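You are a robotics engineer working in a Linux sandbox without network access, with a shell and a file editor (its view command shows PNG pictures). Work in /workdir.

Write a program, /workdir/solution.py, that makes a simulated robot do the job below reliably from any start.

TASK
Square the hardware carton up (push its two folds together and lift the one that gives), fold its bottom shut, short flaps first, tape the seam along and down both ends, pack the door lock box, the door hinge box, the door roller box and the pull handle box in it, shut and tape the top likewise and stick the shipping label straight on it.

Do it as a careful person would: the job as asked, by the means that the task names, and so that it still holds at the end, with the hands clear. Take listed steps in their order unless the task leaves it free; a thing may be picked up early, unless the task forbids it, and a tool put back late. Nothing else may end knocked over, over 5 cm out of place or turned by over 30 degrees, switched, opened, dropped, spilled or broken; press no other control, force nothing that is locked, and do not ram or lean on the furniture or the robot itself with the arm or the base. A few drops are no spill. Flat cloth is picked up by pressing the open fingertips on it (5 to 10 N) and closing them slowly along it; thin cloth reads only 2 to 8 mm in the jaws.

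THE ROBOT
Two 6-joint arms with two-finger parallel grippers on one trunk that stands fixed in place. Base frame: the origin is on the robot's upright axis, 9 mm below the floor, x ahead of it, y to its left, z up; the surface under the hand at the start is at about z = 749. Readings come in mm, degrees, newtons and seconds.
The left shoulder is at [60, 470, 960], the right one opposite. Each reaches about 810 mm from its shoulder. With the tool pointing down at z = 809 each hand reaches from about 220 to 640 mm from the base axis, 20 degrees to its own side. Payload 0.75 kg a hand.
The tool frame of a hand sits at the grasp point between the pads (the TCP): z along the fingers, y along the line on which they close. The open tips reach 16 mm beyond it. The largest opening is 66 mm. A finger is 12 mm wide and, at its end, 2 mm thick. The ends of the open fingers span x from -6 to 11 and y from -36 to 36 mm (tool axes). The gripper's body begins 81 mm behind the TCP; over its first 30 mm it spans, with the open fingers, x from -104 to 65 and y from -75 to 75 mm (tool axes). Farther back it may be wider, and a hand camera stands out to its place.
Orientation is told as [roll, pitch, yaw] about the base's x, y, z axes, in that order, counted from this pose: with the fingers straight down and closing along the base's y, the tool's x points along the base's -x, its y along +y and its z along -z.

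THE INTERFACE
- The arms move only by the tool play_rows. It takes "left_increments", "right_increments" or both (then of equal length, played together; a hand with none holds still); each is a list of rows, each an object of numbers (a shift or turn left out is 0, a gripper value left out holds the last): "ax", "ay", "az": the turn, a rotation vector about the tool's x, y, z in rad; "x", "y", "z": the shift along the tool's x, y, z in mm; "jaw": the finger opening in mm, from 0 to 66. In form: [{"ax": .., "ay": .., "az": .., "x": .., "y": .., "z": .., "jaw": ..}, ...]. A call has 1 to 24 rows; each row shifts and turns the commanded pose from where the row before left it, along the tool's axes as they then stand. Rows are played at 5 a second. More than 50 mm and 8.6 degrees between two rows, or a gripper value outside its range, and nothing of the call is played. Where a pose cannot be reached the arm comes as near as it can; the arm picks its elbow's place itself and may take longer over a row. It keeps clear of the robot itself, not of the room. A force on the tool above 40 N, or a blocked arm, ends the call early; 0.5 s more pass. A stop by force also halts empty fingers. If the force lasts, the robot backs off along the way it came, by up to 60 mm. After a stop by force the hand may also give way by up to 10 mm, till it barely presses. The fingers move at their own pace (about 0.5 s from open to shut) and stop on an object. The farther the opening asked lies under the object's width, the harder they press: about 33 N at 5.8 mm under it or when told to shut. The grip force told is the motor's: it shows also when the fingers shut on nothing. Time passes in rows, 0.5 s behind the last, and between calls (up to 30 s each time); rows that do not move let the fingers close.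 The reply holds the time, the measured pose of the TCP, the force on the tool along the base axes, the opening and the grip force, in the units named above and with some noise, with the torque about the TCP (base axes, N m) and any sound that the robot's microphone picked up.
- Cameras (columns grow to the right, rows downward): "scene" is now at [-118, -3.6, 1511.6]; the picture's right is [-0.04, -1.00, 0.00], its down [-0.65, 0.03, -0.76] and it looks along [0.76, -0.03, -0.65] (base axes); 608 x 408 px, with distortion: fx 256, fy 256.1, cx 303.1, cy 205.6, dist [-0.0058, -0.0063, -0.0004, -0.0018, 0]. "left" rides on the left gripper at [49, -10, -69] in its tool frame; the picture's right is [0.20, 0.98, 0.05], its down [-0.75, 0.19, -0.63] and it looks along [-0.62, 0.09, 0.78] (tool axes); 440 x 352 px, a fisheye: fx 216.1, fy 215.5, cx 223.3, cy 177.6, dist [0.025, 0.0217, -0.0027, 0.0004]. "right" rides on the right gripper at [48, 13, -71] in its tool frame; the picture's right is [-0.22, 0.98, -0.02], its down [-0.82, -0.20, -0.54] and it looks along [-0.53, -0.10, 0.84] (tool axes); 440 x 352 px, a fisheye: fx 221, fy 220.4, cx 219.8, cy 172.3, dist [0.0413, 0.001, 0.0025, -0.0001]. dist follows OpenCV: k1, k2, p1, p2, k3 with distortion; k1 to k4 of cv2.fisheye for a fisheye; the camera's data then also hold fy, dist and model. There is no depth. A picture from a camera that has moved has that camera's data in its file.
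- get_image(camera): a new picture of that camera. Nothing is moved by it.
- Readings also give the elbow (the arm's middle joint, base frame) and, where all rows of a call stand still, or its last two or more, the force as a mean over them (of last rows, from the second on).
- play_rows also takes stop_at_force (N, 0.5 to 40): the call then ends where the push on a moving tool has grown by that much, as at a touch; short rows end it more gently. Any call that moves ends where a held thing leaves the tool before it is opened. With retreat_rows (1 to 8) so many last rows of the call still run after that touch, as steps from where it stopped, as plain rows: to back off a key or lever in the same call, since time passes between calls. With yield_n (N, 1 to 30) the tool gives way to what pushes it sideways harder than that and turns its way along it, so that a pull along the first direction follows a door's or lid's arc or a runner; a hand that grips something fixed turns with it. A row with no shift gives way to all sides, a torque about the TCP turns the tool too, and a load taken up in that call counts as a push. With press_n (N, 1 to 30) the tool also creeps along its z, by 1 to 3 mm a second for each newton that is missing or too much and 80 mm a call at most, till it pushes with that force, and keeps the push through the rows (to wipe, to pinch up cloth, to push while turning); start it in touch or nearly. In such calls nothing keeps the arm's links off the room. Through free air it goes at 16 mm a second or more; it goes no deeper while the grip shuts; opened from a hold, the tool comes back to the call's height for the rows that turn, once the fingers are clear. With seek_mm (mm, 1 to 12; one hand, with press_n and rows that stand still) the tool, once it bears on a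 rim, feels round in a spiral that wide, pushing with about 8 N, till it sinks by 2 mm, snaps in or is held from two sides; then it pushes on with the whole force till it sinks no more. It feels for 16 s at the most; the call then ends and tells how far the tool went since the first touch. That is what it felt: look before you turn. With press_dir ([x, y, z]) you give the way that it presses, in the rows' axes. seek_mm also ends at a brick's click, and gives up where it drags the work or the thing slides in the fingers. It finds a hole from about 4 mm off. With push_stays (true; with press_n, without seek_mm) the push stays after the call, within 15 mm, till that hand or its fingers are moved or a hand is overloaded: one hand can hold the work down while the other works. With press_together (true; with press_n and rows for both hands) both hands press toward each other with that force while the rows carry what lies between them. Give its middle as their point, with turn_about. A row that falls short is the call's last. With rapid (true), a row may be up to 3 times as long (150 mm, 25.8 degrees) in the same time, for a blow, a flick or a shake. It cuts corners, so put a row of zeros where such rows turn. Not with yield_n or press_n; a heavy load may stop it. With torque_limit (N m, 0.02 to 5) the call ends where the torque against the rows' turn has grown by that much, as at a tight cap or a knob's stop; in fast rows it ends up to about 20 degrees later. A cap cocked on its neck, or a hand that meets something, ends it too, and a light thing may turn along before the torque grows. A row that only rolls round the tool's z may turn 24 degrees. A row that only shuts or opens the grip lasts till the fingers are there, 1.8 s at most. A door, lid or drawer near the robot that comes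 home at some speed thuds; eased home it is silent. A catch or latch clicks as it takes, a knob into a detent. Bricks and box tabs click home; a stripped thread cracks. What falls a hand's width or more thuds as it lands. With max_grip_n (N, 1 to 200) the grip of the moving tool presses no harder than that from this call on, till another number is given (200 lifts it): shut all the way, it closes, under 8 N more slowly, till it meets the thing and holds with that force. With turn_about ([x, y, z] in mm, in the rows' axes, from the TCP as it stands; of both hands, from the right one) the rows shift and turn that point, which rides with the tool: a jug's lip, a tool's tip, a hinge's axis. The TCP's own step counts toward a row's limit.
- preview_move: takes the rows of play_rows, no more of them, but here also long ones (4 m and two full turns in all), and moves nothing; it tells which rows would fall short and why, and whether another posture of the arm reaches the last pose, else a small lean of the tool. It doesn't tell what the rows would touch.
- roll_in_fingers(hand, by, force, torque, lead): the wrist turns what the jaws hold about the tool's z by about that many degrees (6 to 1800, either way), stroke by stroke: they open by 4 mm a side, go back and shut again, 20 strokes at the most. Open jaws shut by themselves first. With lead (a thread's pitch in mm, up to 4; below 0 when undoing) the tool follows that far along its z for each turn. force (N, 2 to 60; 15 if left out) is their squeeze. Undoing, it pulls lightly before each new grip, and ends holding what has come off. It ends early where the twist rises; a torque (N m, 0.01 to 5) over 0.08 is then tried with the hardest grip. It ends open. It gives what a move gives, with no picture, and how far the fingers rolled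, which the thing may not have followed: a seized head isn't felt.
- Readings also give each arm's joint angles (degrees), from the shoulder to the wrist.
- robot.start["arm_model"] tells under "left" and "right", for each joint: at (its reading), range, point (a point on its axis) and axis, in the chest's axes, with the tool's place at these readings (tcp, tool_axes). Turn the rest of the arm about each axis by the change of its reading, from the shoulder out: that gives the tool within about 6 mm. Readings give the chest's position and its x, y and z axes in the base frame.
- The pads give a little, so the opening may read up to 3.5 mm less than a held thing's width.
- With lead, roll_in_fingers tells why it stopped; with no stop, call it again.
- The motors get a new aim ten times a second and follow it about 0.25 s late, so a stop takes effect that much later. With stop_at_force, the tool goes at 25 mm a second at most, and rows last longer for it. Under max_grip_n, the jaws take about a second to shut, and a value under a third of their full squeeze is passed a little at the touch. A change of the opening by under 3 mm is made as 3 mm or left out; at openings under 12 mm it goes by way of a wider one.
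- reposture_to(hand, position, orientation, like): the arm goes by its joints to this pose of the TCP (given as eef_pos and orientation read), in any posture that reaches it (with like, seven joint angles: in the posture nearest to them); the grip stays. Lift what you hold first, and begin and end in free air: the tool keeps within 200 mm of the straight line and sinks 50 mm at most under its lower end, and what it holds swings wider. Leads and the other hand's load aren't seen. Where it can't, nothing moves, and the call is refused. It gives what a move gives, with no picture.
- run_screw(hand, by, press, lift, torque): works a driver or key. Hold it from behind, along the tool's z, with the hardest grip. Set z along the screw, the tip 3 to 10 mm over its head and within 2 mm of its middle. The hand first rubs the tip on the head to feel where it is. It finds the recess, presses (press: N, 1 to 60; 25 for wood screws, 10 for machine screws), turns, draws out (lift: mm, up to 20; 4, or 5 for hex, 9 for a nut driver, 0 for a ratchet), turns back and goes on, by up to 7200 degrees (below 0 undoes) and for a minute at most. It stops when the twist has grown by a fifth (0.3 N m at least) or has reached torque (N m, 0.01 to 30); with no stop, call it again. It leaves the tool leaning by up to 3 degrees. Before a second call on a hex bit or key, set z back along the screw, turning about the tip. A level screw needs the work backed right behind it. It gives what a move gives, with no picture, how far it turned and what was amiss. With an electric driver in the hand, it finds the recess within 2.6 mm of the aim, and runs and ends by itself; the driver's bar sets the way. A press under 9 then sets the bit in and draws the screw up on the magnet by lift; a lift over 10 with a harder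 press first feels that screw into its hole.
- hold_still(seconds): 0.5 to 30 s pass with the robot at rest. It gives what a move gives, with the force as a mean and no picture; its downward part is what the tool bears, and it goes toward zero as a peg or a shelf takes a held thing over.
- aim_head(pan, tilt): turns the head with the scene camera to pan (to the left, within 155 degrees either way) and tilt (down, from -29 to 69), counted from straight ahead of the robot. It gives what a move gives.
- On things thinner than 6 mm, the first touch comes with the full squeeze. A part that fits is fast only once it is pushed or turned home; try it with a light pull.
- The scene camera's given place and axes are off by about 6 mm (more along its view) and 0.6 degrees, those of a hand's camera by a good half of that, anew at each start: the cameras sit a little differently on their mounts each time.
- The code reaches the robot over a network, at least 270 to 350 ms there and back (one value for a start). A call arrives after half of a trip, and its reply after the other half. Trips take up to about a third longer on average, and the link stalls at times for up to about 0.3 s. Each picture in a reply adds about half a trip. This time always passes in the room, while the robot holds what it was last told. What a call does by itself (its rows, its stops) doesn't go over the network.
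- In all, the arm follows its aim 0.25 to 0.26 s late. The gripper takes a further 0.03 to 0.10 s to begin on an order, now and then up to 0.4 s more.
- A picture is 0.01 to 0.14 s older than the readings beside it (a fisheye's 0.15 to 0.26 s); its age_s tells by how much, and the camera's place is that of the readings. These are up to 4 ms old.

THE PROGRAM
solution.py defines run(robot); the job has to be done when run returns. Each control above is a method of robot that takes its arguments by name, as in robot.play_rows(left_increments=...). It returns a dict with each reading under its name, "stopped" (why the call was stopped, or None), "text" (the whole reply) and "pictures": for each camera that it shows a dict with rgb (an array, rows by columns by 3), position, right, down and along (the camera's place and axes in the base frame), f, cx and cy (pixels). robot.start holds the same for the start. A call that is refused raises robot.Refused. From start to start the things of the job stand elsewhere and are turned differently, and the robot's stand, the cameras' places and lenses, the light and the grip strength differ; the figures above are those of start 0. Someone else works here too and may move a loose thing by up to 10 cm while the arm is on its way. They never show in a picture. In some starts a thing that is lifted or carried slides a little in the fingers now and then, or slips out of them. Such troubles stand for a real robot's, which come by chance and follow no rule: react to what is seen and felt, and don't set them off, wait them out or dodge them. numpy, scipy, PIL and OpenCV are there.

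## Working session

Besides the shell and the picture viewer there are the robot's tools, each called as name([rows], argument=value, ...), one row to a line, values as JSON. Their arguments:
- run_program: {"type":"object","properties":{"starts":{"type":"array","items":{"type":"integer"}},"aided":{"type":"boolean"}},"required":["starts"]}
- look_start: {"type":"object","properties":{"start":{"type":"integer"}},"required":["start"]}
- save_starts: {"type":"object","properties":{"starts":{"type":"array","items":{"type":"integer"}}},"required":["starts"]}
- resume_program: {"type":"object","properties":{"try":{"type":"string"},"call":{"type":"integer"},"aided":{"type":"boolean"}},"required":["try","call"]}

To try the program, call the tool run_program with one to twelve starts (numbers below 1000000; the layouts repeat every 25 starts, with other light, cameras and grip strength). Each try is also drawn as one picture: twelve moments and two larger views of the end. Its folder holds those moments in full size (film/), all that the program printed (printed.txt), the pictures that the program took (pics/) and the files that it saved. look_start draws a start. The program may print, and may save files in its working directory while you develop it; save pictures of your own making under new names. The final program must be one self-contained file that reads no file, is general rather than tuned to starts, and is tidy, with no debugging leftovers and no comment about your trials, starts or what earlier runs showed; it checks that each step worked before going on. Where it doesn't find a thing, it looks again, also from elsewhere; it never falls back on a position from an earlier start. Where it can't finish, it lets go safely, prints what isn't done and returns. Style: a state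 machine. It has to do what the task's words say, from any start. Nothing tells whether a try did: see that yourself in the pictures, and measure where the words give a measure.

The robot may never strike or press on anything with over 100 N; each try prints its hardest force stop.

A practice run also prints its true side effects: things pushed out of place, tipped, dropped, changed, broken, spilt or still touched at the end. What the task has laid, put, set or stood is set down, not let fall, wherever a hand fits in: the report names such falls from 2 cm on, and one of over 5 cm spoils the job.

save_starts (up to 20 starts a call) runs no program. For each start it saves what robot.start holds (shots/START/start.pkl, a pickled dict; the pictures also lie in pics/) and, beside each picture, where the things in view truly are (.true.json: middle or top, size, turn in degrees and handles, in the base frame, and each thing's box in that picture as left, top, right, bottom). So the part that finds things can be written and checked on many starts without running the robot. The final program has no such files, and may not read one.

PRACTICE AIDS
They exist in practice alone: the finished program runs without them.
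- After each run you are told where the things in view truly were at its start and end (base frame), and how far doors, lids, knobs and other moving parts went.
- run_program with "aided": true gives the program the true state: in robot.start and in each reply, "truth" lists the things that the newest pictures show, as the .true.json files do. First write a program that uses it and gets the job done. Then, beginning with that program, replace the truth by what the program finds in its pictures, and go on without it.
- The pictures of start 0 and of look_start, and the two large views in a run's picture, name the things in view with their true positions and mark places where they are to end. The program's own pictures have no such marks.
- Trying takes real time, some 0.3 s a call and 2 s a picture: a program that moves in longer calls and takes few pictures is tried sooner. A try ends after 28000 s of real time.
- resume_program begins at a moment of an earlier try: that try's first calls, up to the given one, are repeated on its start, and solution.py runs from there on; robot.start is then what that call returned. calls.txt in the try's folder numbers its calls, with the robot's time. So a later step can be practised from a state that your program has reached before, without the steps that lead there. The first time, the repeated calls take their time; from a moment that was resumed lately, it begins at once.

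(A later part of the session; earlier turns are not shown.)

View /workdir/v/b.png

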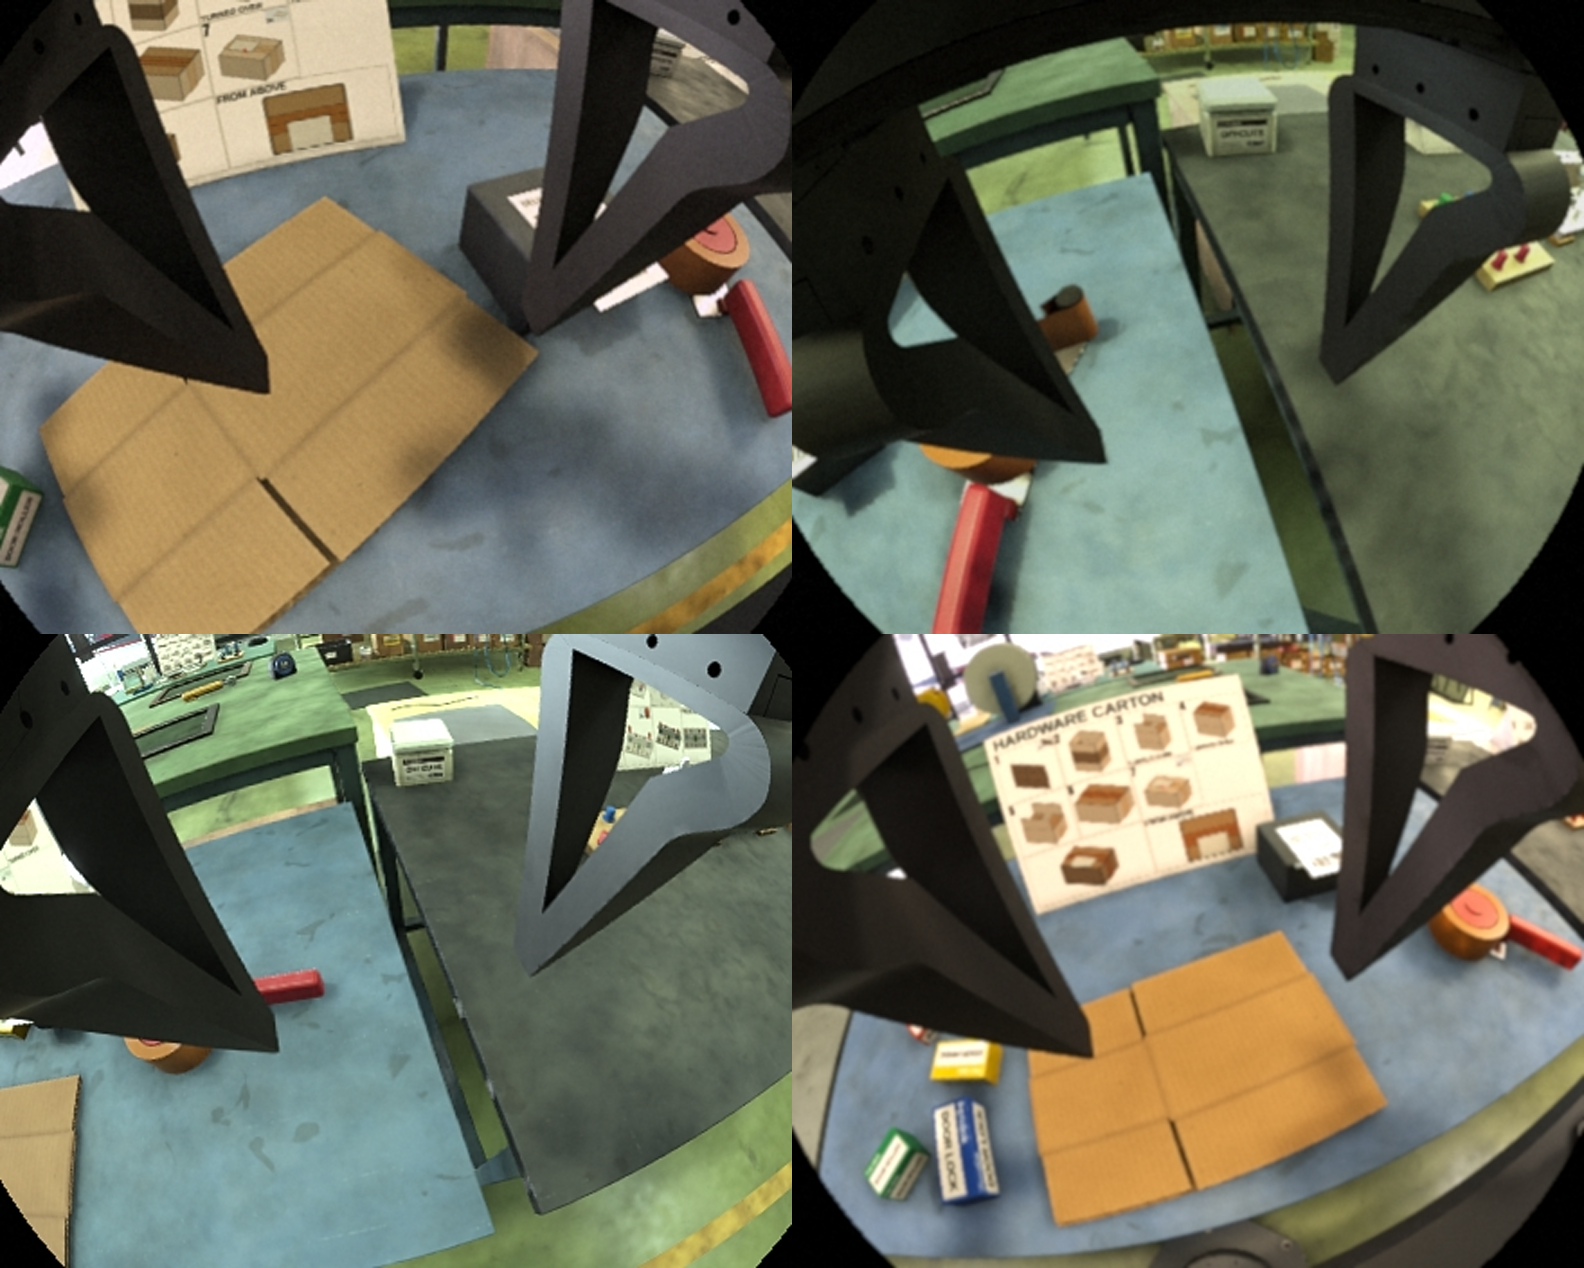

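```bash
mkdir -p /workdir/dev; cd /workdir; cat > dev/lib0.py <<'EOF'
import math, time, pickle
import numpy as np, cv2
from scipy.spatial.transform import Rotation as Rot
R0=np.diag([-1.,1.,-1.])
def rpy(r,p,y): return Rot.from_euler('xyz',[r,p,y],degrees=True).as_matrix()@R0
def pose(rep,h): return np.array(rep[h+'_eef_pos'],float), rpy(*rep[h+'_orientation'])
def rows_between(p,R,p1,R1,step=40,ang=8,jaw=None):
    rv=Rot.from_matrix(R.T@R1).as_rotvec()
    n=max(1,math.ceil(np.linalg.norm(p1-p)/step),math.ceil(np.degrees(np.linalg.norm(rv))/ang))
    rows=[];Rc=R.copy()
    for i in range(n):
        d=Rc.T@((p1-p)/n); a=rv/n
        r=dict(x=d[0],y=d[1],z=d[2],ax=a[0],ay=a[1],az=a[2])
        r={k:float(v) for k,v in r.items()}
        if jaw is not None: r['jaw']=jaw
        rows.append(r); Rc=Rc@Rot.from_rotvec(a).as_matrix()
    return rows
EOF
cat > dev/e1.py <<'EOF'
def run(robot):
    rep=robot.start
    print([m for m in dir(robot) if not m.startswith('_')])
    p,R=pose(rep,'right')
    for i in range(4):
        rep=robot.play_rows(right_increments=[{'x':0.0}])
        print(rep['time_s'],rep['right_eef_pos'],rep['right_orientation'],list(rep['pictures']))
    print(rep['text']); print(rep.keys())
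    for i in range(4):
        rep=robot.play_rows(right_increments=[{'z':-10.0}])
        print(rep['time_s'],rep['right_eef_pos'],rep['right_orientation'],rep['right_ft_force'])
    for i in range(4):
        rep=robot.play_rows(right_increments=[{'z':10.0}])
        print(rep['time_s'],rep['right_eef_pos'],rep['right_orientation'],rep['right_ft_force'])
    for i in range(8):
        rep=robot.play_rows(right_increments=[{'y':-1.0}])
        print(rep['time_s'],rep['right_eef_pos'],rep['right_orientation'],rep['right_ft_force'])
    def go(p1,R1):
        nonlocal rep
        p,R=pose(rep,'right')
        rows=rows_between(p,R,np.array(p1,float),R1)
        print(robot.preview_move(right_increments=rows[:24])['text'])
        for k in range(0,len(rows),24):
            rep=robot.play_rows(right_increments=rows[k:k+24])
        print(p1,rep['time_s'],rep['right_eef_pos'],rep['right_orientation'],rep['right_ft_force'],rep['stopped'],rep['right_joint angles'])
        r=robot.get_image(camera='right')
        return r
    r=go([560,40,900],rpy(0,-50,0))
    print(r['text'],r.keys())
    for t in r['truth']: print(t)
    go([660,40,870],rpy(0,-50,0))
    go([400,-200,1000],rpy(0,0,0))
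    go([370,-220,880],rpy(0,0,0))
    go([370,-220,800],rpy(0,-30,0))
    go([370,-220,950],rpy(0,0,0))
    go([400,-420,950],rpy(0,20,0))
    r=go([500,-420,900],rpy(0,20,0))
    for t in r['truth']: print(t)
    go([560,-420,850],rpy(0,20,0))
    go([300,-650,1050],rpy(0,0,0))
    r=robot.get_image(camera='scene')
    for t in r['truth']: print(t)
EOF
cat dev/lib0.py dev/e1.py > solution.py
```

```text
(no output)
```

run_program(starts=[0], aided=true)

```text
start 0: the program ran to its end; ended at 48 s after 51 calls; force stops 0; side effects: none; picture: runs/003_start0/film.png
truly, at the start (base frame, mm): hardware carton middle [376.0, 124.0, 751.0], turned -56.0 degrees; door lock box middle [589.0, 417.0, 767.0], turned 0.0 degrees; hardware carton inside top [339.0, 99.0, 827.0], turned -56.0 degrees; door hinge box middle [386.0, 393.0, 764.0], turned -174.0 degrees; door roller box middle [343.0, 304.0, 768.0], turned -27.0 degrees; pull handle box middle [615.0, 177.0, 763.0], turned 74.0 degrees; shipping label middle [466.0, -204.0, 824.0], turned -78.0 degrees; hardware carton back bottom flap middle [385.0, -50.0, 760.0], turned to 0.0 degrees (shut 90.0, open 0.0); hardware carton back wall middle [459.0, -1.0, 760.0], turned to 178.0 degrees (shut 90.0, open 0.0); hardware carton front bottom flap middle [302.0, 75.0, 751.0], turned to 0.0 degrees (shut 90.0, open 0.0); hardware carton left bottom flap middle [289.0, 102.0, 757.0], turned to 0.0 degrees (shut 90.0, open 0.0); hardware carton left wall middle [359.0, 149.0, 757.0], turned to 2.0 degrees (shut 90.0, open 0.0); label feeder middle [491.0, -199.0, 786.0], turned -78.0 degrees; hardware carton back top flap middle [533.0, 48.0, 760.0], turned to 0.0 degrees (shut 90.0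, open 0.0); hardware carton left top flap middle [430.0, 196.0, 757.0], turned to 0.0 degrees (shut 90.0, open 0.0); hardware carton front top flap middle [450.0, 173.0, 751.0], turned to 0.0 degrees (shut 90.0, open 0.0)
truly, at the end (base frame, mm): hardware carton middle [376.0, 124.0, 751.0], turned -56.0 degrees; door lock box middle [589.0, 417.0, 767.0], turned 0.0 degrees; hardware carton inside top [339.0, 99.0, 827.0], turned -56.0 degrees; door hinge box middle [386.0, 393.0, 764.0], turned -174.0 degrees; door roller box middle [343.0, 304.0, 768.0], turned -27.0 degrees; pull handle box middle [615.0, 177.0, 763.0], turned 74.0 degrees; shipping label middle [466.0, -204.0, 824.0], turned -78.0 degrees; hardware carton left top flap middle [430.0, 196.0, 757.0], turned to 0.0 degrees (shut 90.0, open 0.0); hardware carton left wall middle [359.0, 149.0, 757.0], turned to 2.0 degrees (shut 90.0, open 0.0); hardware carton front top flap middle [450.0, 173.0, 751.0], turned to 0.0 degrees (shut 90.0, open 0.0); hardware carton left bottom flap middle [289.0, 102.0, 757.0], turned to 0.0 degrees (shut 90.0, open 0.0); hardware carton front bottom flap middle [302.0, 75.0, 751.0], turned to 0.0 degrees (shut 90.0, open 0.0); red tape gun middle [442.0, -376.0, 778.0], turned -11.0 degrees; hardware carton back top flap middle [533.0, 48.0, 760.0], turned to 0.0 degrees (shut 90.0, open 0.0); hardware carton back wall middle [459.0, -1.0, 760.0], turned to 178.0 degrees (shut 90.0, open 0.0)
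truly, parts that move: hardware carton back bottom flap turns from 90 (shut) to 0 (open) degrees: 0 at the start, 0 to 0 on the way, 0 at the end; hardware carton back wall turns from 90 (shut) to 0 (open) degrees: 178 at the start, 178 to 178 on the way, 178 at the end; hardware carton front bottom flap turns from 90 (shut) to 0 (open) degrees: 0 at the start, 0 to 0 on the way, 0 at the end; hardware carton left bottom flap turns from 90 (shut) to 0 (open) degrees: 0 at the start, 0 to 0 on the way, 0 at the end; hardware carton left wall turns from 90 (shut) to 0 (open) degrees: 2 at the start, 2 to 2 on the way, 2 at the end; hardware carton back top flap turns from 90 (shut) to 0 (open) degrees: 0 at the start, 0 to 0 on the way, 0 at the end; hardware carton left top flap turns from 90 (shut) to 0 (open) degrees: 0 at the start, 0 to 0 on the way, 0 at the end; hardware carton front top flap turns from 90 (shut) to 0 (open) degrees: 0 at the start, 0 to 0 on the way, 0 at the end
lock box', 'centre': [589.0, 417.0, 767.0], 'size': [112.0, 52.0, 36.0], 'yaw': 0.0, 'tilt': 0, 'foot_top_z': [749.0, 785.0]}
{'name': 'hardware carton inside', 'top': [339.0, 99.0, 827.0], 'size': [198.0, 138.0], 'yaw': -56.0}
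{'name': 'door hinge box', 'centre': [386.0, 393.0, 764.0], 'size': [86.0, 50.0, 30.0], 'yaw': -174.0, 'tilt': 0, 'foot_top_z': [749.0, 779.0]}
{'name': 'door roller box', 'centre': [343.0, 304.0, 768.0], 'size': [74.0, 46.0, 38.0], 'yaw': -27.0, 'tilt': 0, 'foot_top_z': [749.0, 787.0]}
{'name': 'pull handle box', 'centre': [615.0, 177.0, 763.0], 'size': [104.0, 42.0, 28.0], 'yaw': 74.0, 'tilt': 0, 'foot_top_z': [749.0, 777.0]}
{'name': 'shipping label', 'centre': [466.0, -204.0, 824.0], 'size': [76.0, 114.0, 0.0], 'yaw': -78.0, 'tilt': 0, 'foot_top_z': [823.0, 825.0]}
{'name': 'hardware carton left top flap', 'centre': [430.0, 196.0, 757.0], 'handles': [[455.0, 212.0, 757.0]], 'moves': 'turns', 'axis': [-0.55, 0.83, -0.03], 'pivot': [398.0, 175.0, 757.0], 'now': 0.0, 'shut_open': [90.0, 0.0]}
{'name': 'hardware carton left wall', 'centre': [359.0, 149.0, 757.0], 'moves': 'turns', 'axis': [-0.83, -0.55, 0.0], 'pivot': [401.0, 87.0, 758.0], 'now': 2.0, 'shut_open': [90.0, 0.0]}
{'name': 'hardware carton front top flap', 'centre': [450.0, 173.0, 751.0], 'handles': [[475.0, 189.0, 751.0]], 'moves': 'turns', 'axis': [0.55, -0.83, 0.0], 'pivot': [418.0, 152.0, 751.0], 'now': 0.0, 'shut_open': [90.0, 0.0]}
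{'name': 'hardware carton left bottom flap', 'centre': [289.0, 102.0, 757.0], 'handles': [[277.0, 66.0, 758.0]], 'moves': 'turns', 'axis': [0.55, -0.83, 0.03], 'pivot': [320.0, 123.0, 757.0], 'now': 0.0, 'shut_open': [90.0, 0.0]}
{'name': 'hardware carton front bottom flap', 'centre': [302.0, 75.0, 751.0], 'handles': [[258.0, 87.0, 751.0]], 'moves': 'turns', 'axis': [-0.55, 0.83, 0.0], 'pivot': [334.0, 96.0, 751.0], 'now': 0.0, 'shut_open': [90.0, 0.0]}
{'name': 'red tape gun', 'centre': [442.0, -376.0, 778.0], 'size': [307.0, 125.0, 58.0], 'yaw': -11.0, 'tilt': 0, 'foot_top_z': [749.0, 807.0], 'handles': [[347.0, -374.0, 778.0]]}
{'name': 'hardware carton back top flap', 'centre': [533.0, 48.0, 760.0], 'handles': [[558.0, 64.0, 760.0]], 'moves': 'turns', 'axis': [-0.55, 0.83, 0.0], 'pivot': [501.0, 27.0, 760.0], 'now': 0.0, 'shut_open': [90.0, 0.0]}
{'name': 'hardware carton back wall', 'centre': [459.0, -1.0, 760.0], 'moves': 'turns', 'axis': [-0.83, -0.55, 0.0], 'pivot': [517.0, -89.0, 758.0], 'now': 178.0, 'shut_open': [90.0, 0.0]}
```

```bash
cd /workdir; ls runs/003_start0 runs/003_start0/*/; grep -v "^{'name" runs/003_start0/printed.txt | cut -c1-260; head -8 runs/003_start0/calls.txt | cut -c1-200
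```

```text
runs/003_start0:
calls.txt
film
film.png
pics
printed.txt
solution.py

runs/003_start0/film/:
00_0s.png
01_6s.png
02_11s.png
03_16s.png
04_23s.png
05_28s.png
06_28s.png
07_33s.png
08_39s.png
09_47s.png
10_47s.png
11_48s.png

runs/003_start0/pics/:
000_left.json
000_left.png
000_right.json
000_right.png
000_scene.json
000_scene.png
027_right.json
027_right.png
030_right.json
030_right.png
034_right.json
034_right.png
037_right.json
037_right.png
040_right.json
040_right.png
044_right.json
044_right.png
047_right.json
047_right.png
051_right.json
051_right.png
054_right.json
054_right.png
058_right.json
058_right.png
059_scene.json
059_scene.png
['Refused', 'start']
0.9 [350.0, -31.7, 953.8] [-0.9, 0.6, 0.5] []
1.9 [350.0, -31.7, 953.8] [-0.9, 0.6, 0.5] []
2.9 [350.0, -31.7, 953.8] [-0.9, 0.6, 0.5] []
3.9 [350.0, -31.7, 953.8] [-0.9, 0.6, 0.5] []
time_s: 3.9
left_eef_pos: [361.9, 337.1, 1015.9]
left_orientation: [0.4, 1.0, -0.1]
left_ft_force: [-2.0, 0.2, 0.3]
left_mean force: [-0.84, 0.44, 0.07]
left_ft_torque: [0.04, 0.02, 0.03]
left_finger_gap: 65.9
left_grip_force: 0.1
left_joint angles: [23.7, -4.2, 0.0, 103.4, 0.0, 81.9, 23.6]
left_elbow: [94.1, 454.9, 1263.9]
right_eef_pos: [350.0, -31.7, 953.8]
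right_orientation: [-0.9, 0.6, 0.5]
right_ft_force: [5.5, 8.4, 3.6]
right_mean force: [5.82, 8.72, 2.88]
right_ft_torque: [-0.07, 0.12, 0.01]
right_finger_gap: 65.9
right_grip_force: 0.1
right_joint angles: [56.5, 37.3, 0.0, 54.4, 0.0, 89.3, 56.0]
right_elbow: [186.0, -278.9, 1163.2]
right joints allow a turn about the tool's z of: [120.0, -230.0]
chest position: [-0.1, 0.0, 959.9]
chest axes: [[1.0, 0.0, 0.0], [0.0, 1.0, 0.0], [0.0, 0.0, 1.0]]
head pan, tilt: [-2.3, 40.6]
dict_keys(['stopped', 'text', 'time_s', 'left_eef_pos', 'left_orientation', 'left_ft_force', 'left_mean force', 'left_ft_torque', 'left_finger_gap', 'left_grip_force', 'left_joint angles', 'left_elbow', 'right_eef_pos', 'right_orientation', 'right_ft_force', '
5.0 [348.6, -33.9, 958.7] [-1.5, 1.0, 0.5] [-3.4, -5.3, -4.3]
6.1 [348.9, -33.7, 970.4] [-1.4, 0.9, 0.5] [-5.0, -5.7, -4.0]
7.1 [349.0, -33.3, 983.9] [-1.2, 0.7, 0.5] [-6.8, -11.9, -4.0]
8.1 [349.3, -32.7, 996.5] [-1.0, 0.6, 0.5] [-9.0, -14.7, -4.5]
9.2 [350.7, -30.9, 989.1] [-0.7, 0.4, 0.5] [2.8, 4.7, 3.6]
10.2 [350.3, -31.4, 974.4] [-1.0, 0.7, 0.5] [6.4, 9.1, 3.9]
11.2 [350.2, -31.6, 963.2] [-1.1, 0.7, 0.5] [5.9, 9.3, 2.9]
12.2 [350.0, -31.5, 953.1] [-1.2, 0.7, 0.5] [6.9, 10.4, 3.0]
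13.3 [349.8, -32.0, 952.1] [-1.3, 0.8, 0.5] [7.3, 11.6, 2.1]
14.3 [349.1, -33.3, 948.4] [-1.6, 1.0, 0.5] [9.6, 14.6, 2.1]
15.3 [348.8, -33.7, 946.9] [-1.7, 1.1, 0.5] [8.9, 15.1, 1.6]
16.4 [348.0, -34.8, 947.1] [-1.7, 1.1, 0.5] [8.7, 15.4, 1.1]
17.5 [347.5, -35.4, 946.5] [-1.7, 1.1, 0.5] [10.0, 16.6, 1.6]
18.5 [347.6, -35.8, 947.0] [-1.7, 1.1, 0.5] [8.6, 16.4, 1.9]
19.7 [346.8, -36.9, 946.2] [-1.7, 1.1, 0.5] [6.5, 11.3, 0.2]
20.7 [347.0, -37.3, 946.6] [-1.7, 1.1, 0.5] [10.4, 15.3, 1.8]
right hand would fall short: row 6, 7 (row 6: the arm is stretched; short by 9.0 mm and 2.0 degrees; no clear posture reaches the last pose from here; it does with the tool turned by [19.0, -1.0, 23.0] degrees about the base axes)
[560, 40, 900] 23.1 [520.1, 27.1, 917.8] [0.9, -40.1, -0.5] [-4.0, -5.7, 2.5] None [56.2, 66.9, 0.0, 13.9, -33.0, 76.0, 57.7]
taken dict_keys(['stopped', 'text', 'taken', 'truth', 'pictures'])
right hand would fall short: row 1, 2, 3, 4 (row 1: joint 2 at its end (1 is at the shoulder); short by 34.0 mm and 2.0 degrees; no clear posture reaches the last pose from here)
[660, 40, 870] 25.0 [521.3, 26.6, 917.3] [0.8, -40.3, -0.3] [-3.5, -3.9, 2.3] None [56.1, 67.2, 0.0, 13.6, -33.2, 76.0, 57.6]
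every row is in reach
[400, -200, 1000] 28.3 [402.7, -200.7, 993.9] [-0.1, -0.6, -0.2] [8.7, 7.8, 1.3] None [38.4, 15.5, 0.0, 82.1, -0.4, 82.1, 38.6]
every row is in reach
[370, -220, 880] 30.8 [371.8, -222.4, 890.2] [0.6, -0.6, -0.1] [1.6, 0.7, 2.7] None [38.4, 14.5, 0.0, 104.5, 0.1, 60.1, 38.4]
every row is in reach
[370, -220, 800] 33.2 [370.9, -219.4, 801.7] [0.5, -29.8, -0.8] [0.8, 1.0, 3.5] None [49.8, 19.8, 0.0, 125.7, -59.0, 26.1, 102.6]
every row is in reach
[370, -220, 950] 35.6 [360.3, -220.7, 935.4] [-1.4, 0.6, 0.7] [-2.4, -0.5, -4.5] None [40.0, 10.9, 0.0, 100.2, -0.7, 70.2, 39.6]
every row is in reach
[400, -420, 950] 38.4 [402.8, -416.3, 955.4] [1.4, 19.7, 0.2] [-9.5, -1.0, -2.0] None [6.8, 13.6, 0.0, 94.7, 3.6, 91.1, 6.3]
every row is in reach
[500, -420, 900] 40.6 [498.6, -419.5, 899.6] [0.0, 20.2, -0.1] [-13.4, -0.7, -1.2] None [5.6, 35.3, 0.0, 70.9, 2.0, 94.0, 5.5]
every row is in reach
[560, -420, 850] 42.8 [561.0, -418.9, 851.5] [0.0, 20.3, -0.1] [-17.1, -2.3, -0.9] None [5.1, 53.7, 0.0, 46.1, 1.8, 100.5, 5.1]
every row is in reach
[300, -650, 1050] 46.6 [303.5, -654.3, 1040.7] [0.9, 0.0, 0.3] [3.3, -2.2, -0.8] None [-37.6, -9.6, 0.0, 104.4, 0.7, 85.8, -38.0]
1 0.9 s play_rows
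2 1.9 s play_rows
3 2.9 s play_rows
4 3.9 s play_rows
5 5.0 s play_rows
6 6.1 s play_rows
7 7.1 s play_rows
8 8.1 s play_rows
```

View /workdir/runs/003_start0/film.png

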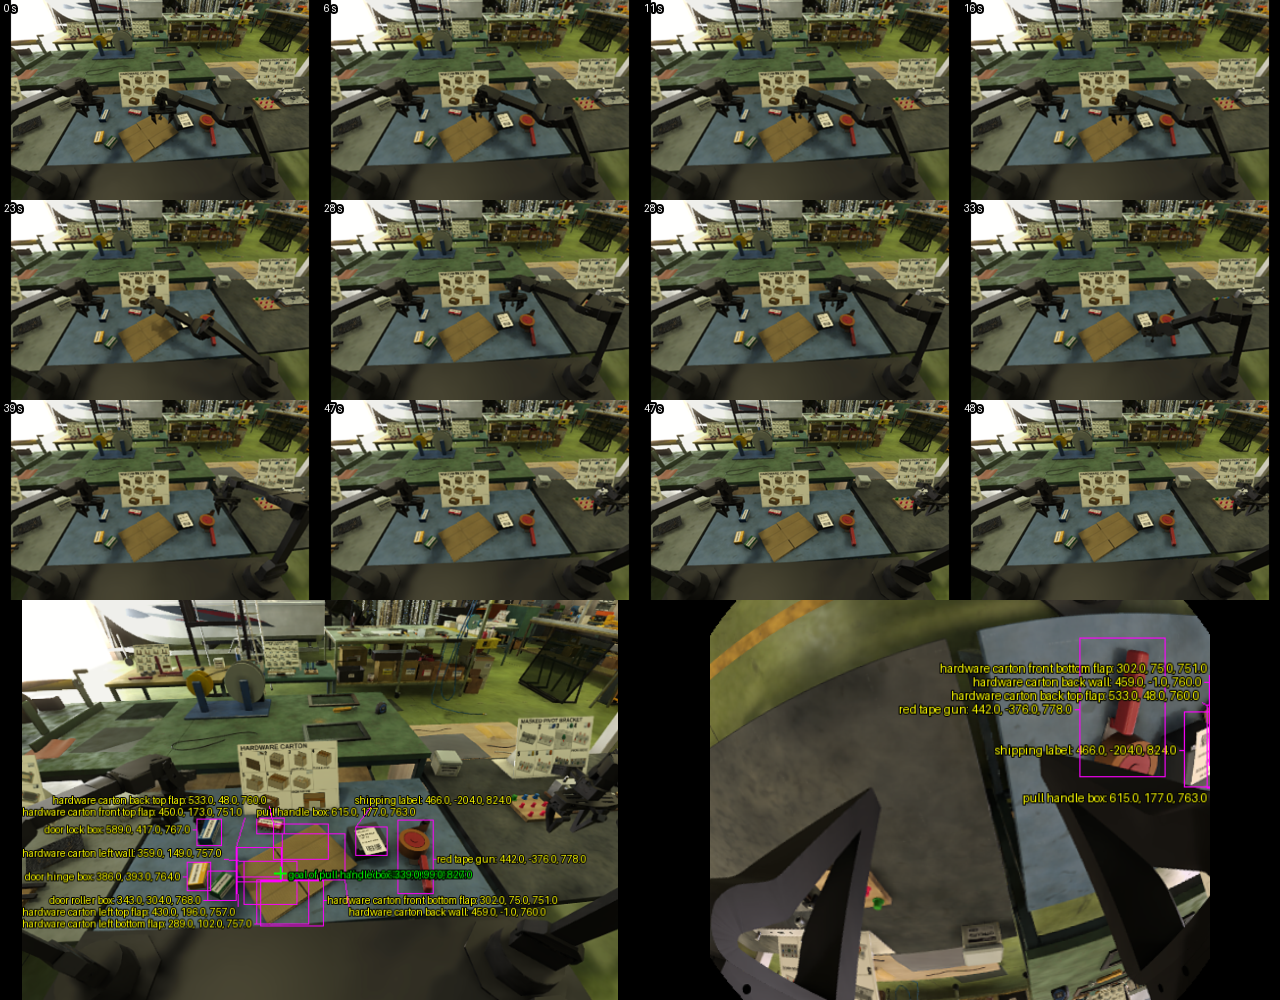

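```bash
cd /workdir; cat > dev/mont.py <<'EOF'
#!/usr/bin/env python3
"""mont.py out cols scale files...  (hand pictures are turned upright); optional crop x0,y0,x1,y1 by env CROP"""
import sys,os,cv2,numpy as np
out,cols,sc=sys.argv[1],int(sys.argv[2]),float(sys.argv[3])
ims=[]
for f in sys.argv[4:]:
    im=cv2.imread(f)
    if f.endswith('_right.png') or f.endswith('_left.png'): im=im[::-1,::-1]
    elif os.environ.get('CROP'):
        x0,y0,x1,y1=map(int,os.environ['CROP'].split(',')); im=im[y0:y1,x0:x1]
    if os.environ.get('GAM'): im=(255*(im/255.)**float(os.environ['GAM'])).astype(np.uint8)
    im=cv2.resize(np.ascontiguousarray(im),None,fx=sc,fy=sc,interpolation=cv2.INTER_CUBIC if sc>1 else cv2.INTER_AREA)
    cv2.putText(im,os.path.basename(f)[:-4],(3,14),0,0.5,(0,255,255),1)
    ims.append(im)
H=max(i.shape[0] for i in ims);W=max(i.shape[1] for i in ims)
rows=(len(ims)+cols-1)//cols
M=np.zeros((rows*H,cols*W,3),np.uint8)
for k,i in enumerate(ims): M[k//cols*H:k//cols*H+i.shape[0],k%cols*W:k%cols*W+i.shape[1]]=i
cv2.imwrite(out,M)
EOF
chmod +x dev/mont.py; cd runs/003_start0/pics; ../../../dev/mont.py /workdir/v/a.png 2 1.7 027_right.png 037_right.png 040_right.png 044_right.png 047_right.png 051_right.png
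```

```text
(no output)
```

View /workdir/v/a.png

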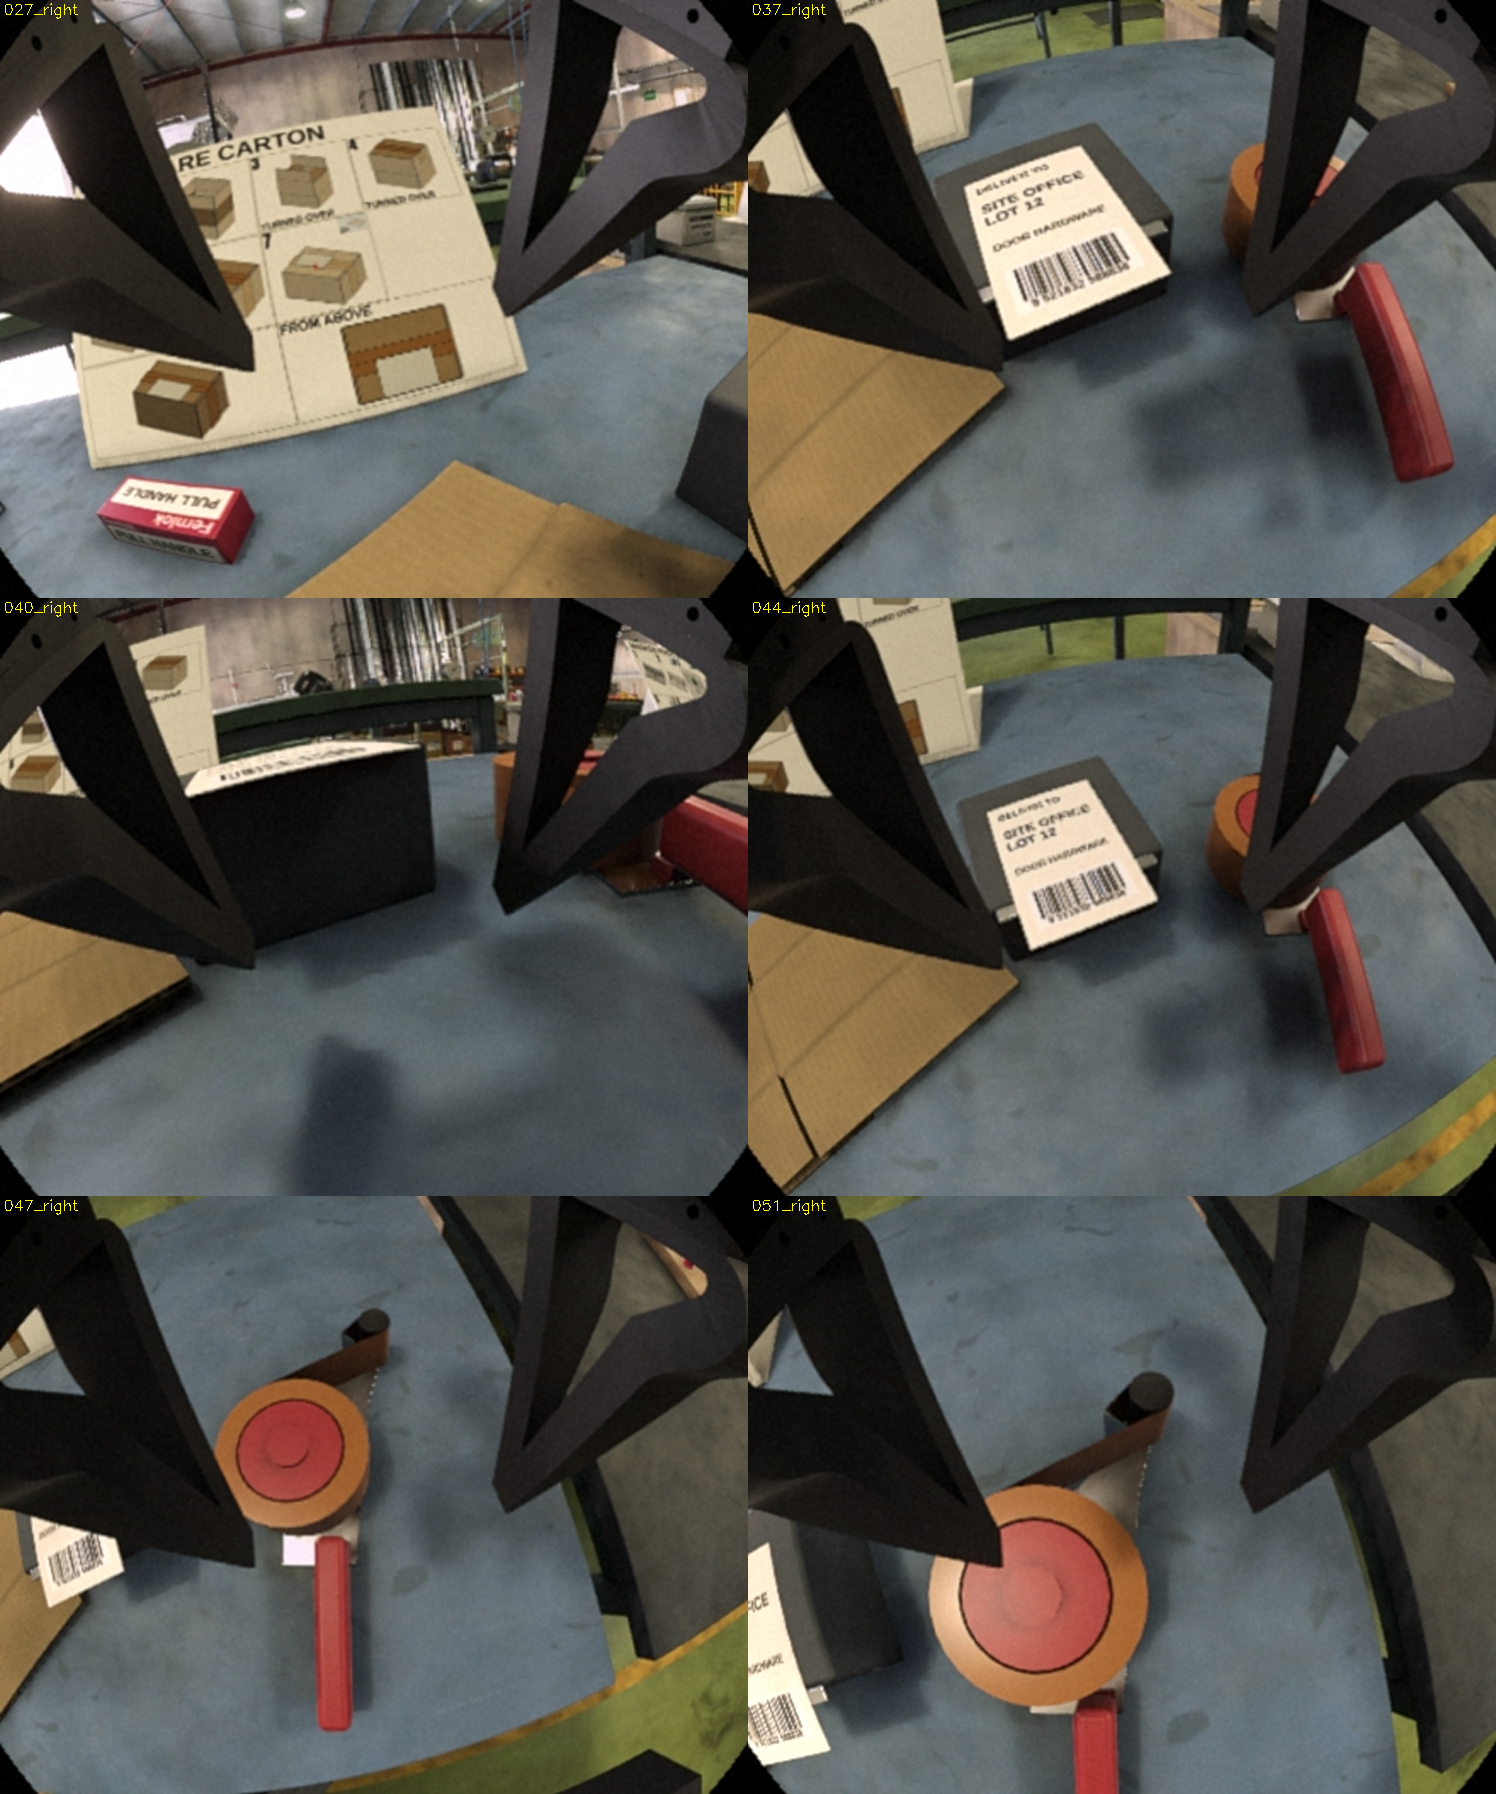

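```bash
cd /workdir; cat > dev/camlib.py <<'EOF'
import numpy as np, cv2, json, pickle
from scipy.spatial.transform import Rotation as Rot
class Cam:
    def __init__(s,d):
        s.p=np.array(d['position'],float)
        R=np.array([d['right'],d['down'],d['along']],float).T
        u,_,vt=np.linalg.svd(R); s.R=u@vt
        s.K=np.array([[d['f'],0,d['cx']],[0,d.get('fy',d['f']),d['cy']],[0,0,1.]])
        s.D=np.array(d['dist'],float); s.fish=d['model']=='fisheye'; s.rgb=d.get('rgb')
    def proj(s,P):
        X=((np.asarray(P,float).reshape(-1,3)-s.p)@s.R)
        if s.fish:
            r=np.hypot(X[:,0],X[:,1])+1e-9; th=np.arctan2(r,X[:,2]); k=s.D
            td=th*(1+k[0]*th**2+k[1]*th**4+k[2]*th**6+k[3]*th**8)
            return np.c_[s.K[0,0]*td*X[:,0]/r+s.K[0,2],s.K[1,1]*td*X[:,1]/r+s.K[1,2]]
        return cv2.projectPoints(X[:,None],np.zeros(3),np.zeros(3),s.K,s.D)[0][:,0]
    def rays(s,uv):
        uv=np.asarray(uv,float).reshape(-1,1,2)
        n=(cv2.fisheye.undistortPoints(uv,s.K,s.D) if s.fish else cv2.undistortPoints(uv,s.K,s.D))[:,0]
        d=np.c_[n,np.ones(len(n))]@s.R.T
        return d/np.linalg.norm(d,axis=1)[:,None]
    def onz(s,uv,z):
        d=s.rays(uv); return s.p+d*((z-s.p[2])/d[:,2])[:,None]
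def load(png):
    d=json.load(open(png[:-4]+'.json')); d['rgb']=cv2.imread(png)[:,:,::-1].copy(); return Cam(d)
def corners(t):
    R=Rot.from_euler('z',t['yaw'],degrees=True).as_matrix()
    return np.array([[a,b,c] for a in(-.5,.5) for b in(-.5,.5) for c in(-.5,.5)])*t['size']@R.T+t['centre']
EOF
cd dev; python3 -c "
from camlib import *
from scipy.optimize import least_squares
for i in range(12):
  for cn in ['scene','left']:
    c=load(f'../shots/{i}/pics/000_{cn}.png')
    T=[t for t in json.load(open(f'../shots/{i}/pics/000_{cn}.true.json'))['things'] if 'box' in t and t['name'].endswith('box')]
    T=[t for t in T if min(t['box'][:2])>2 and t['box'][2]<c.rgb.shape[1]-3 and t['box'][3]<c.rgb.shape[0]-3]
    out=[]
    for t in T:
        uv=c.proj(corners(t)); b=np.r_[uv.min(0),uv.max(0)]; e=np.array(t['box'])-b
        out.append(((e[:2]+e[2:])/2).round(1).tolist())
    print(i,cn,out)
"

```

```text
0 scene [[2.2, 0.9], [2.1, 0.8], [2.3, 0.4], [2.1, 0.5]]
0 left [[-9.5, -0.1], [-6.9, 0.4], [-7.3, -0.2], [11.6, 8.8]]
1 scene [[2.2, 2.1], [2.7, 1.7], [2.2, 2.0], [2.1, 2.0]]
1 left [[-2.6, -13.0], [-8.6, -9.8], [-4.4, -6.9], [2.4, -6.6]]
2 scene [[-0.0, 2.5], [0.3, 0.6], [-0.2, 0.5], [-0.3, 0.9]]
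2 left [[-0.2, -3.2], [-1.4, -2.2], [-2.0, -4.6], [-2.3, -4.3]]
3 scene [[3.1, -2.9], [2.8, -2.1], [3.6, -2.2], [3.0, -2.9]]
3 left [[0.3, -4.7], [5.0, -0.7], [2.9, -2.3]]
4 scene [[0.3, -2.4], [0.2, -2.1], [0.5, -3.1], [0.1, -3.0]]
4 left [[6.0, -2.4], [8.5, -1.6], [7.4, -0.4], [6.2, -3.1]]
5 scene [[1.8, 0.9], [1.7, 1.7], [1.7, 2.1], [1.3, 2.2]]
5 left [[-1.8, 13.3], [-20.2, 0.9], [-24.9, -5.9]]
6 scene [[0.9, 0.1], [0.8, 0.4], [0.9, 0.2], [1.2, 0.8]]
6 left [[8.0, 11.8], [11.7, 11.0], [9.9, 12.3], [8.7, 10.6]]
7 scene [[-2.1, 0.6], [-1.9, 0.1], [-2.7, 0.7], [-2.4, 0.8]]
7 left [[-4.4, -4.4], [-4.2, -4.9], [-3.9, -4.3], [-4.1, -4.9]]
8 scene [[-3.7, 2.8], [-3.5, 3.0], [-3.1, 3.7], [-4.0, 2.2]]
8 left [[4.9, -4.3], [4.7, -3.1]]
9 scene [[1.4, -0.7], [1.9, -0.4], [2.0, -1.5], [2.2, -0.8]]
9 left [[-2.0, 1.6], [6.1, 0.7], [3.1, 7.1]]
10 scene [[4.4, -0.1], [3.3, 0.4], [4.3, 0.1], [4.7, -4.4]]
10 left [[-9.7, 1.0], [-12.7, -7.5], [-9.5, -0.3]]
11 scene [[-0.9, 1.2], [-1.4, 1.0], [-0.7, 1.0], [-0.7, 1.6]]
11 left [[0.9, 5.3], [1.6, 4.7], [2.7, 4.9]]
```

```bash
cd /workdir; cat > dev/lib1.py <<'EOF'
import math, time, pickle, json
import numpy as np, cv2
from scipy.spatial.transform import Rotation as Rot
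np.set_printoptions(precision=1,suppress=True,linewidth=200)
R0=np.diag([-1.,1.,-1.])
UP=np.array([0,0,1.])
LOG=open('log.txt','w')
def log(*a): print(*a,file=LOG,flush=True)
def V(*a): return np.array(a,float)
def unit(v): v=np.asarray(v,float); return v/np.linalg.norm(v)
def rot(axis,deg): return Rot.from_rotvec(unit(axis)*math.radians(deg)).as_matrix()
def hd(deg): return V(math.cos(math.radians(deg)),math.sin(math.radians(deg)),0)
def rpy(r,p,y): return Rot.from_euler('xyz',[r,p,y],degrees=True).as_matrix()@R0
def frame(z,x=None,y=None):
    z=unit(z)
    if x is not None:
        x=np.asarray(x,float); x=unit(x-z*(x@z)); return np.c_[x,np.cross(z,x),z]
    y=np.asarray(y,float); y=unit(y-z*(y@z)); return np.c_[np.cross(y,z),y,z]
def aim(heading,down,roll=0):
    """tool pointing along heading, down degrees below level; camera side underneath"""
    R=rot(UP,heading)@rot([0,1,0],down-90)@R0
    return R@rot(UP,roll)
SH={'left':V(60,470,960),'right':V(60,-470,960)}
SG={'left':V(-1,1,1,-1,1,-1),'right':np.ones(6)}
QLO=V(-175,-104,2,-175,-105,-175); QHI=V(175,70,178,175,126,175)
L1=math.hypot(59.55,300); A1=math.degrees(math.atan2(59.55,300)); L2=300.; L3=199.75
def fk(h,q):
    q=np.asarray(q)*SG[h]
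    Rw=rot(UP,q[0]); Ru=Rw@rot([0,1,0],q[1]); e=SH[h]+Ru@V(59.55,0,300)
    Rf=Ru@rot([0,1,0],q[2]); w=e+Rf@V(0,0,L2)
    R=Rf@rot(UP,q[3])@rot([0,1,0],q[4])@rot(UP,q[5])
    return w+R[:,2]*L3,R
def iks(h,p,R):
    w=p-R[:,2]*L3-SH[h]; r=math.hypot(w[0],w[1]); d=math.hypot(r,w[2])
    if d>L1+L2-0.5: return []
    q0=math.degrees(math.atan2(w[1],w[0]))
    b=math.degrees(math.acos((d*d-L1*L1-L2*L2)/(2*L1*L2)))
    a=math.degrees(math.atan2(r,w[2]))-math.degrees(math.atan2(L2*math.sin(math.radians(b)),L1+L2*math.cos(math.radians(b))))
    q1=a-A1;q2=b+A1
    M=(rot(UP,q0)@rot([0,1,0],q1+q2)).T@R
    q4=math.degrees(math.acos(np.clip(M[2,2],-1,1))); q3=math.degrees(math.atan2(M[1,2],M[0,2])); q5=math.degrees(math.atan2(M[2,1],-M[2,0]))
    out=[]
    for q in (V(q0,q1,q2,q3,q4,q5),V(q0,q1,q2,q3+180,-q4,q5+180)):
        out.append(((q+180)%360-180)*SG[h])
    return out
def okq(q,m=0): return bool(np.all(q>=QLO+m) and np.all(q<=QHI-m))
class Bot:
    def __init__(s,robot):
        s.r=robot; s.truth={}; s.n=0; s.take(robot.start); s.cmd={h:s.pose(h) for h in SH}; s.jaw={h:None for h in SH}; s.shots=[]
    def take(s,rep):
        if 'time_s' in rep: s.rep=rep
        for t in rep.get('truth',[]): s.truth[t['name'].replace('hardware carton ','')]=t
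        s.seen=[t['name'].replace('hardware carton ','') for t in rep.get('truth',[])]
        return rep
    def pose(s,h): return np.array(s.rep[h+'_eef_pos'],float), rpy(*s.rep[h+'_orientation'])
    def q(s,h): return np.delete(np.array(s.rep[h+'_joint angles']),2)
    def f(s,h): return np.array(s.rep.get(h+'_mean force',s.rep[h+'_ft_force']))
    def call(s,name,**kw):
        s.n+=1
        return s.take(getattr(s.r,name)(**kw))
    def pic(s,*cams):
        for c in cams:
            d=s.call('get_image',camera=c)['pictures'][c]
            s.shots.append(dict(n=s.n,cam=c,pic=d,rep={k:v for k,v in s.rep.items() if k not in('pictures','text','truth')},truth=dict(s.truth)))
            log(f'#{s.n} pic {c}')
        return d
    def save(s): pickle.dump(s.shots,open('shots.pkl','wb'))
    def status(s,hands,tag=''):
        o=f"#{s.n} t={s.rep['time_s']} {tag}"
        for h in hands:
            p,R=s.pose(h); pc,Rc=s.cmd[h]
            o+=f" |{h[0]} {p} e{p-pc} {np.degrees(Rot.from_matrix(R@Rc.T).as_rotvec())} F{s.f(h).round(0)} g{s.rep[h+'_finger_gap']}/{s.rep[h+'_grip_force']:.0f} q{s.q(h).round().astype(int)}"
        if s.rep['stopped']: o+=' STOP '+s.rep['stopped']
        for k in s.rep:
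            if 'sound' in k or 'heard' in k: o+=f' {k}:{s.rep[k]}'
        log(o)
    def carton(s):
        T=s.truth; o='   C '
        if 'hardware carton' in T: t=T['hardware carton']; o+=f"{'' if 'hardware carton' in s.seen else '?'}{t['centre']} y{t['yaw']} t{t['tilt']}"
        for k,t in sorted(T.items(),key=lambda kv:kv[0].split()[::-1]):
            if 'now' in t and k in s.seen: o+=f" {''.join(w[0] for w in k.split()[:2])}={t['now']:.0f}"
        log(o)
    def play(s,steps,speed=150,ang=40,tag='',**kw):
        """steps: list of dicts hand->(p,R[,jaw]); optional 'n' rows"""
        hands=[h for h in SH if any(h in st for st in steps)]
        rows={h:[] for h in hands}; poses={h:[] for h in hands}; cur=dict(s.cmd)
        for st in steps:
            n=st.get('n',1); seg={}
            for h in hands:
                p,R=cur[h]; t=st.get(h,(p,R)); p1=p if t[0] is None else np.asarray(t[0],float); R1=R if t[1] is None else t[1]
                rv=Rot.from_matrix(R.T@R1).as_rotvec(); seg[h]=(p,R,p1,rv,t[2] if len(t)>2 else None); cur[h]=(p1,R1)
                n=max(n,math.ceil(np.linalg.norm(p1-p)/(st.get('speed',speed)/5)-1e-6),math.ceil(np.degrees(np.linalg.norm(rv))/(ang/5)-1e-6))
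            for h in hands:
                p,R,p1,rv,jaw=seg[h]; a=rv/n; dR=Rot.from_rotvec(a).as_matrix()
                for i in range(n):
                    d=R.T@((p1-p)/n); R=R@dR
                    r=dict(zip(('x','y','z','ax','ay','az'),map(float,np.r_[d,a])))
                    if jaw is not None: r['jaw']=float(jaw)
                    rows[h].append(r); poses[h].append((p+(p1-p)*(i+1)/n,R))
        N=len(rows[hands[0]])
        for k in range(0,N,24):
            s.call('play_rows',**{h+'_increments':rows[h][k:k+24] for h in hands},**kw)
            for h in hands: s.cmd[h]=poses[h][min(N,k+24)-1]
            if s.rep['stopped']:
                s.status(hands,tag)
                for h in hands: s.cmd[h]=s.pose(h)
                return False
        s.status(hands,tag); return True
    def go(s,h,p=None,R=None,jaw=None,**kw): return s.play([{h:(p,R,jaw)}],**kw)
    def wait(s,t): s.call('hold_still',seconds=t)
    def repost(s,h,p,R,like=None):
        kw={} if like is None else dict(like=[float(v) for v in np.insert(like,2,0)])
        s.call('reposture_to',hand=h,position=[float(v) for v in p],orientation=[float(v) for v in Rot.from_matrix(R@R0.T).as_euler('xyz',degrees=True)],**kw)
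        s.cmd[h]=(np.asarray(p,float),R); s.status([h],'repost')
def run(robot):
    b=Bot(robot)
    try: main(b)
    finally: b.save()
EOF
cat > dev/e2.py <<'EOF'
def main(b):
    for h in SH:
        p,R=fk(h,b.q(h)); log(p-b.pose(h)[0],np.degrees(Rot.from_matrix(R@b.pose(h)[1].T).as_rotvec()),iks(h,p,R))
    H='right'
    b.go(H,[400,-300,1000],aim(0,90))
    b.go(H,[600,-400,850],aim(0,105)); b.pic(H)
    b.go(H,[620,-400,840],aim(0,98)); b.pic(H)
    b.go(H,[590,-400,840],aim(-90,90)); b.pic(H)
    b.go(H,[580,-440,835],aim(-90,115)); b.pic(H)
    b.go(H,[580,-400,850],aim(0,90))
    b.go(H,[580,-400,835],aim(80,90)); b.pic(H)
    b.go(H,[400,-300,1000],aim(0,90))
    b.go(H,[400,-300,900],aim(0,90))
    b.wait(2);b.status([H])
    b.go(H,[400,-300,1000],aim(0,90))
    b.wait(2);b.status([H])
    b.go(H,[400,-300,1100],aim(0,90))
    b.go(H,[400,-300,1000],aim(0,90))
    b.go(H,[500,-300,1000],aim(0,90))
    b.go(H,[400,-300,1000],aim(0,90))
    for i in range(6): b.go(H,[400,-300,1000+2*i],aim(0,90))
    for i in range(6): b.go(H,[400,-300,1010-2*i],aim(0,90))
    b.play([{'left':([400,130,900],aim(0,90),0),'right':([400,-100,1000],aim(90,35))}]); b.pic(H)
    b.go('left',None,aim(-90,90)); b.pic(H)
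    b.go('left',None,None,66); b.wait(0.5); b.pic(H)
    b.go('left',None,aim(90,90),0);  b.pic(H)
    log(b.call('aim_head',pan=0,tilt=55)['text'][-200:]); b.pic('scene')
EOF
cat dev/lib1.py dev/e2.py > solution.py
```

```text
(no output)
```

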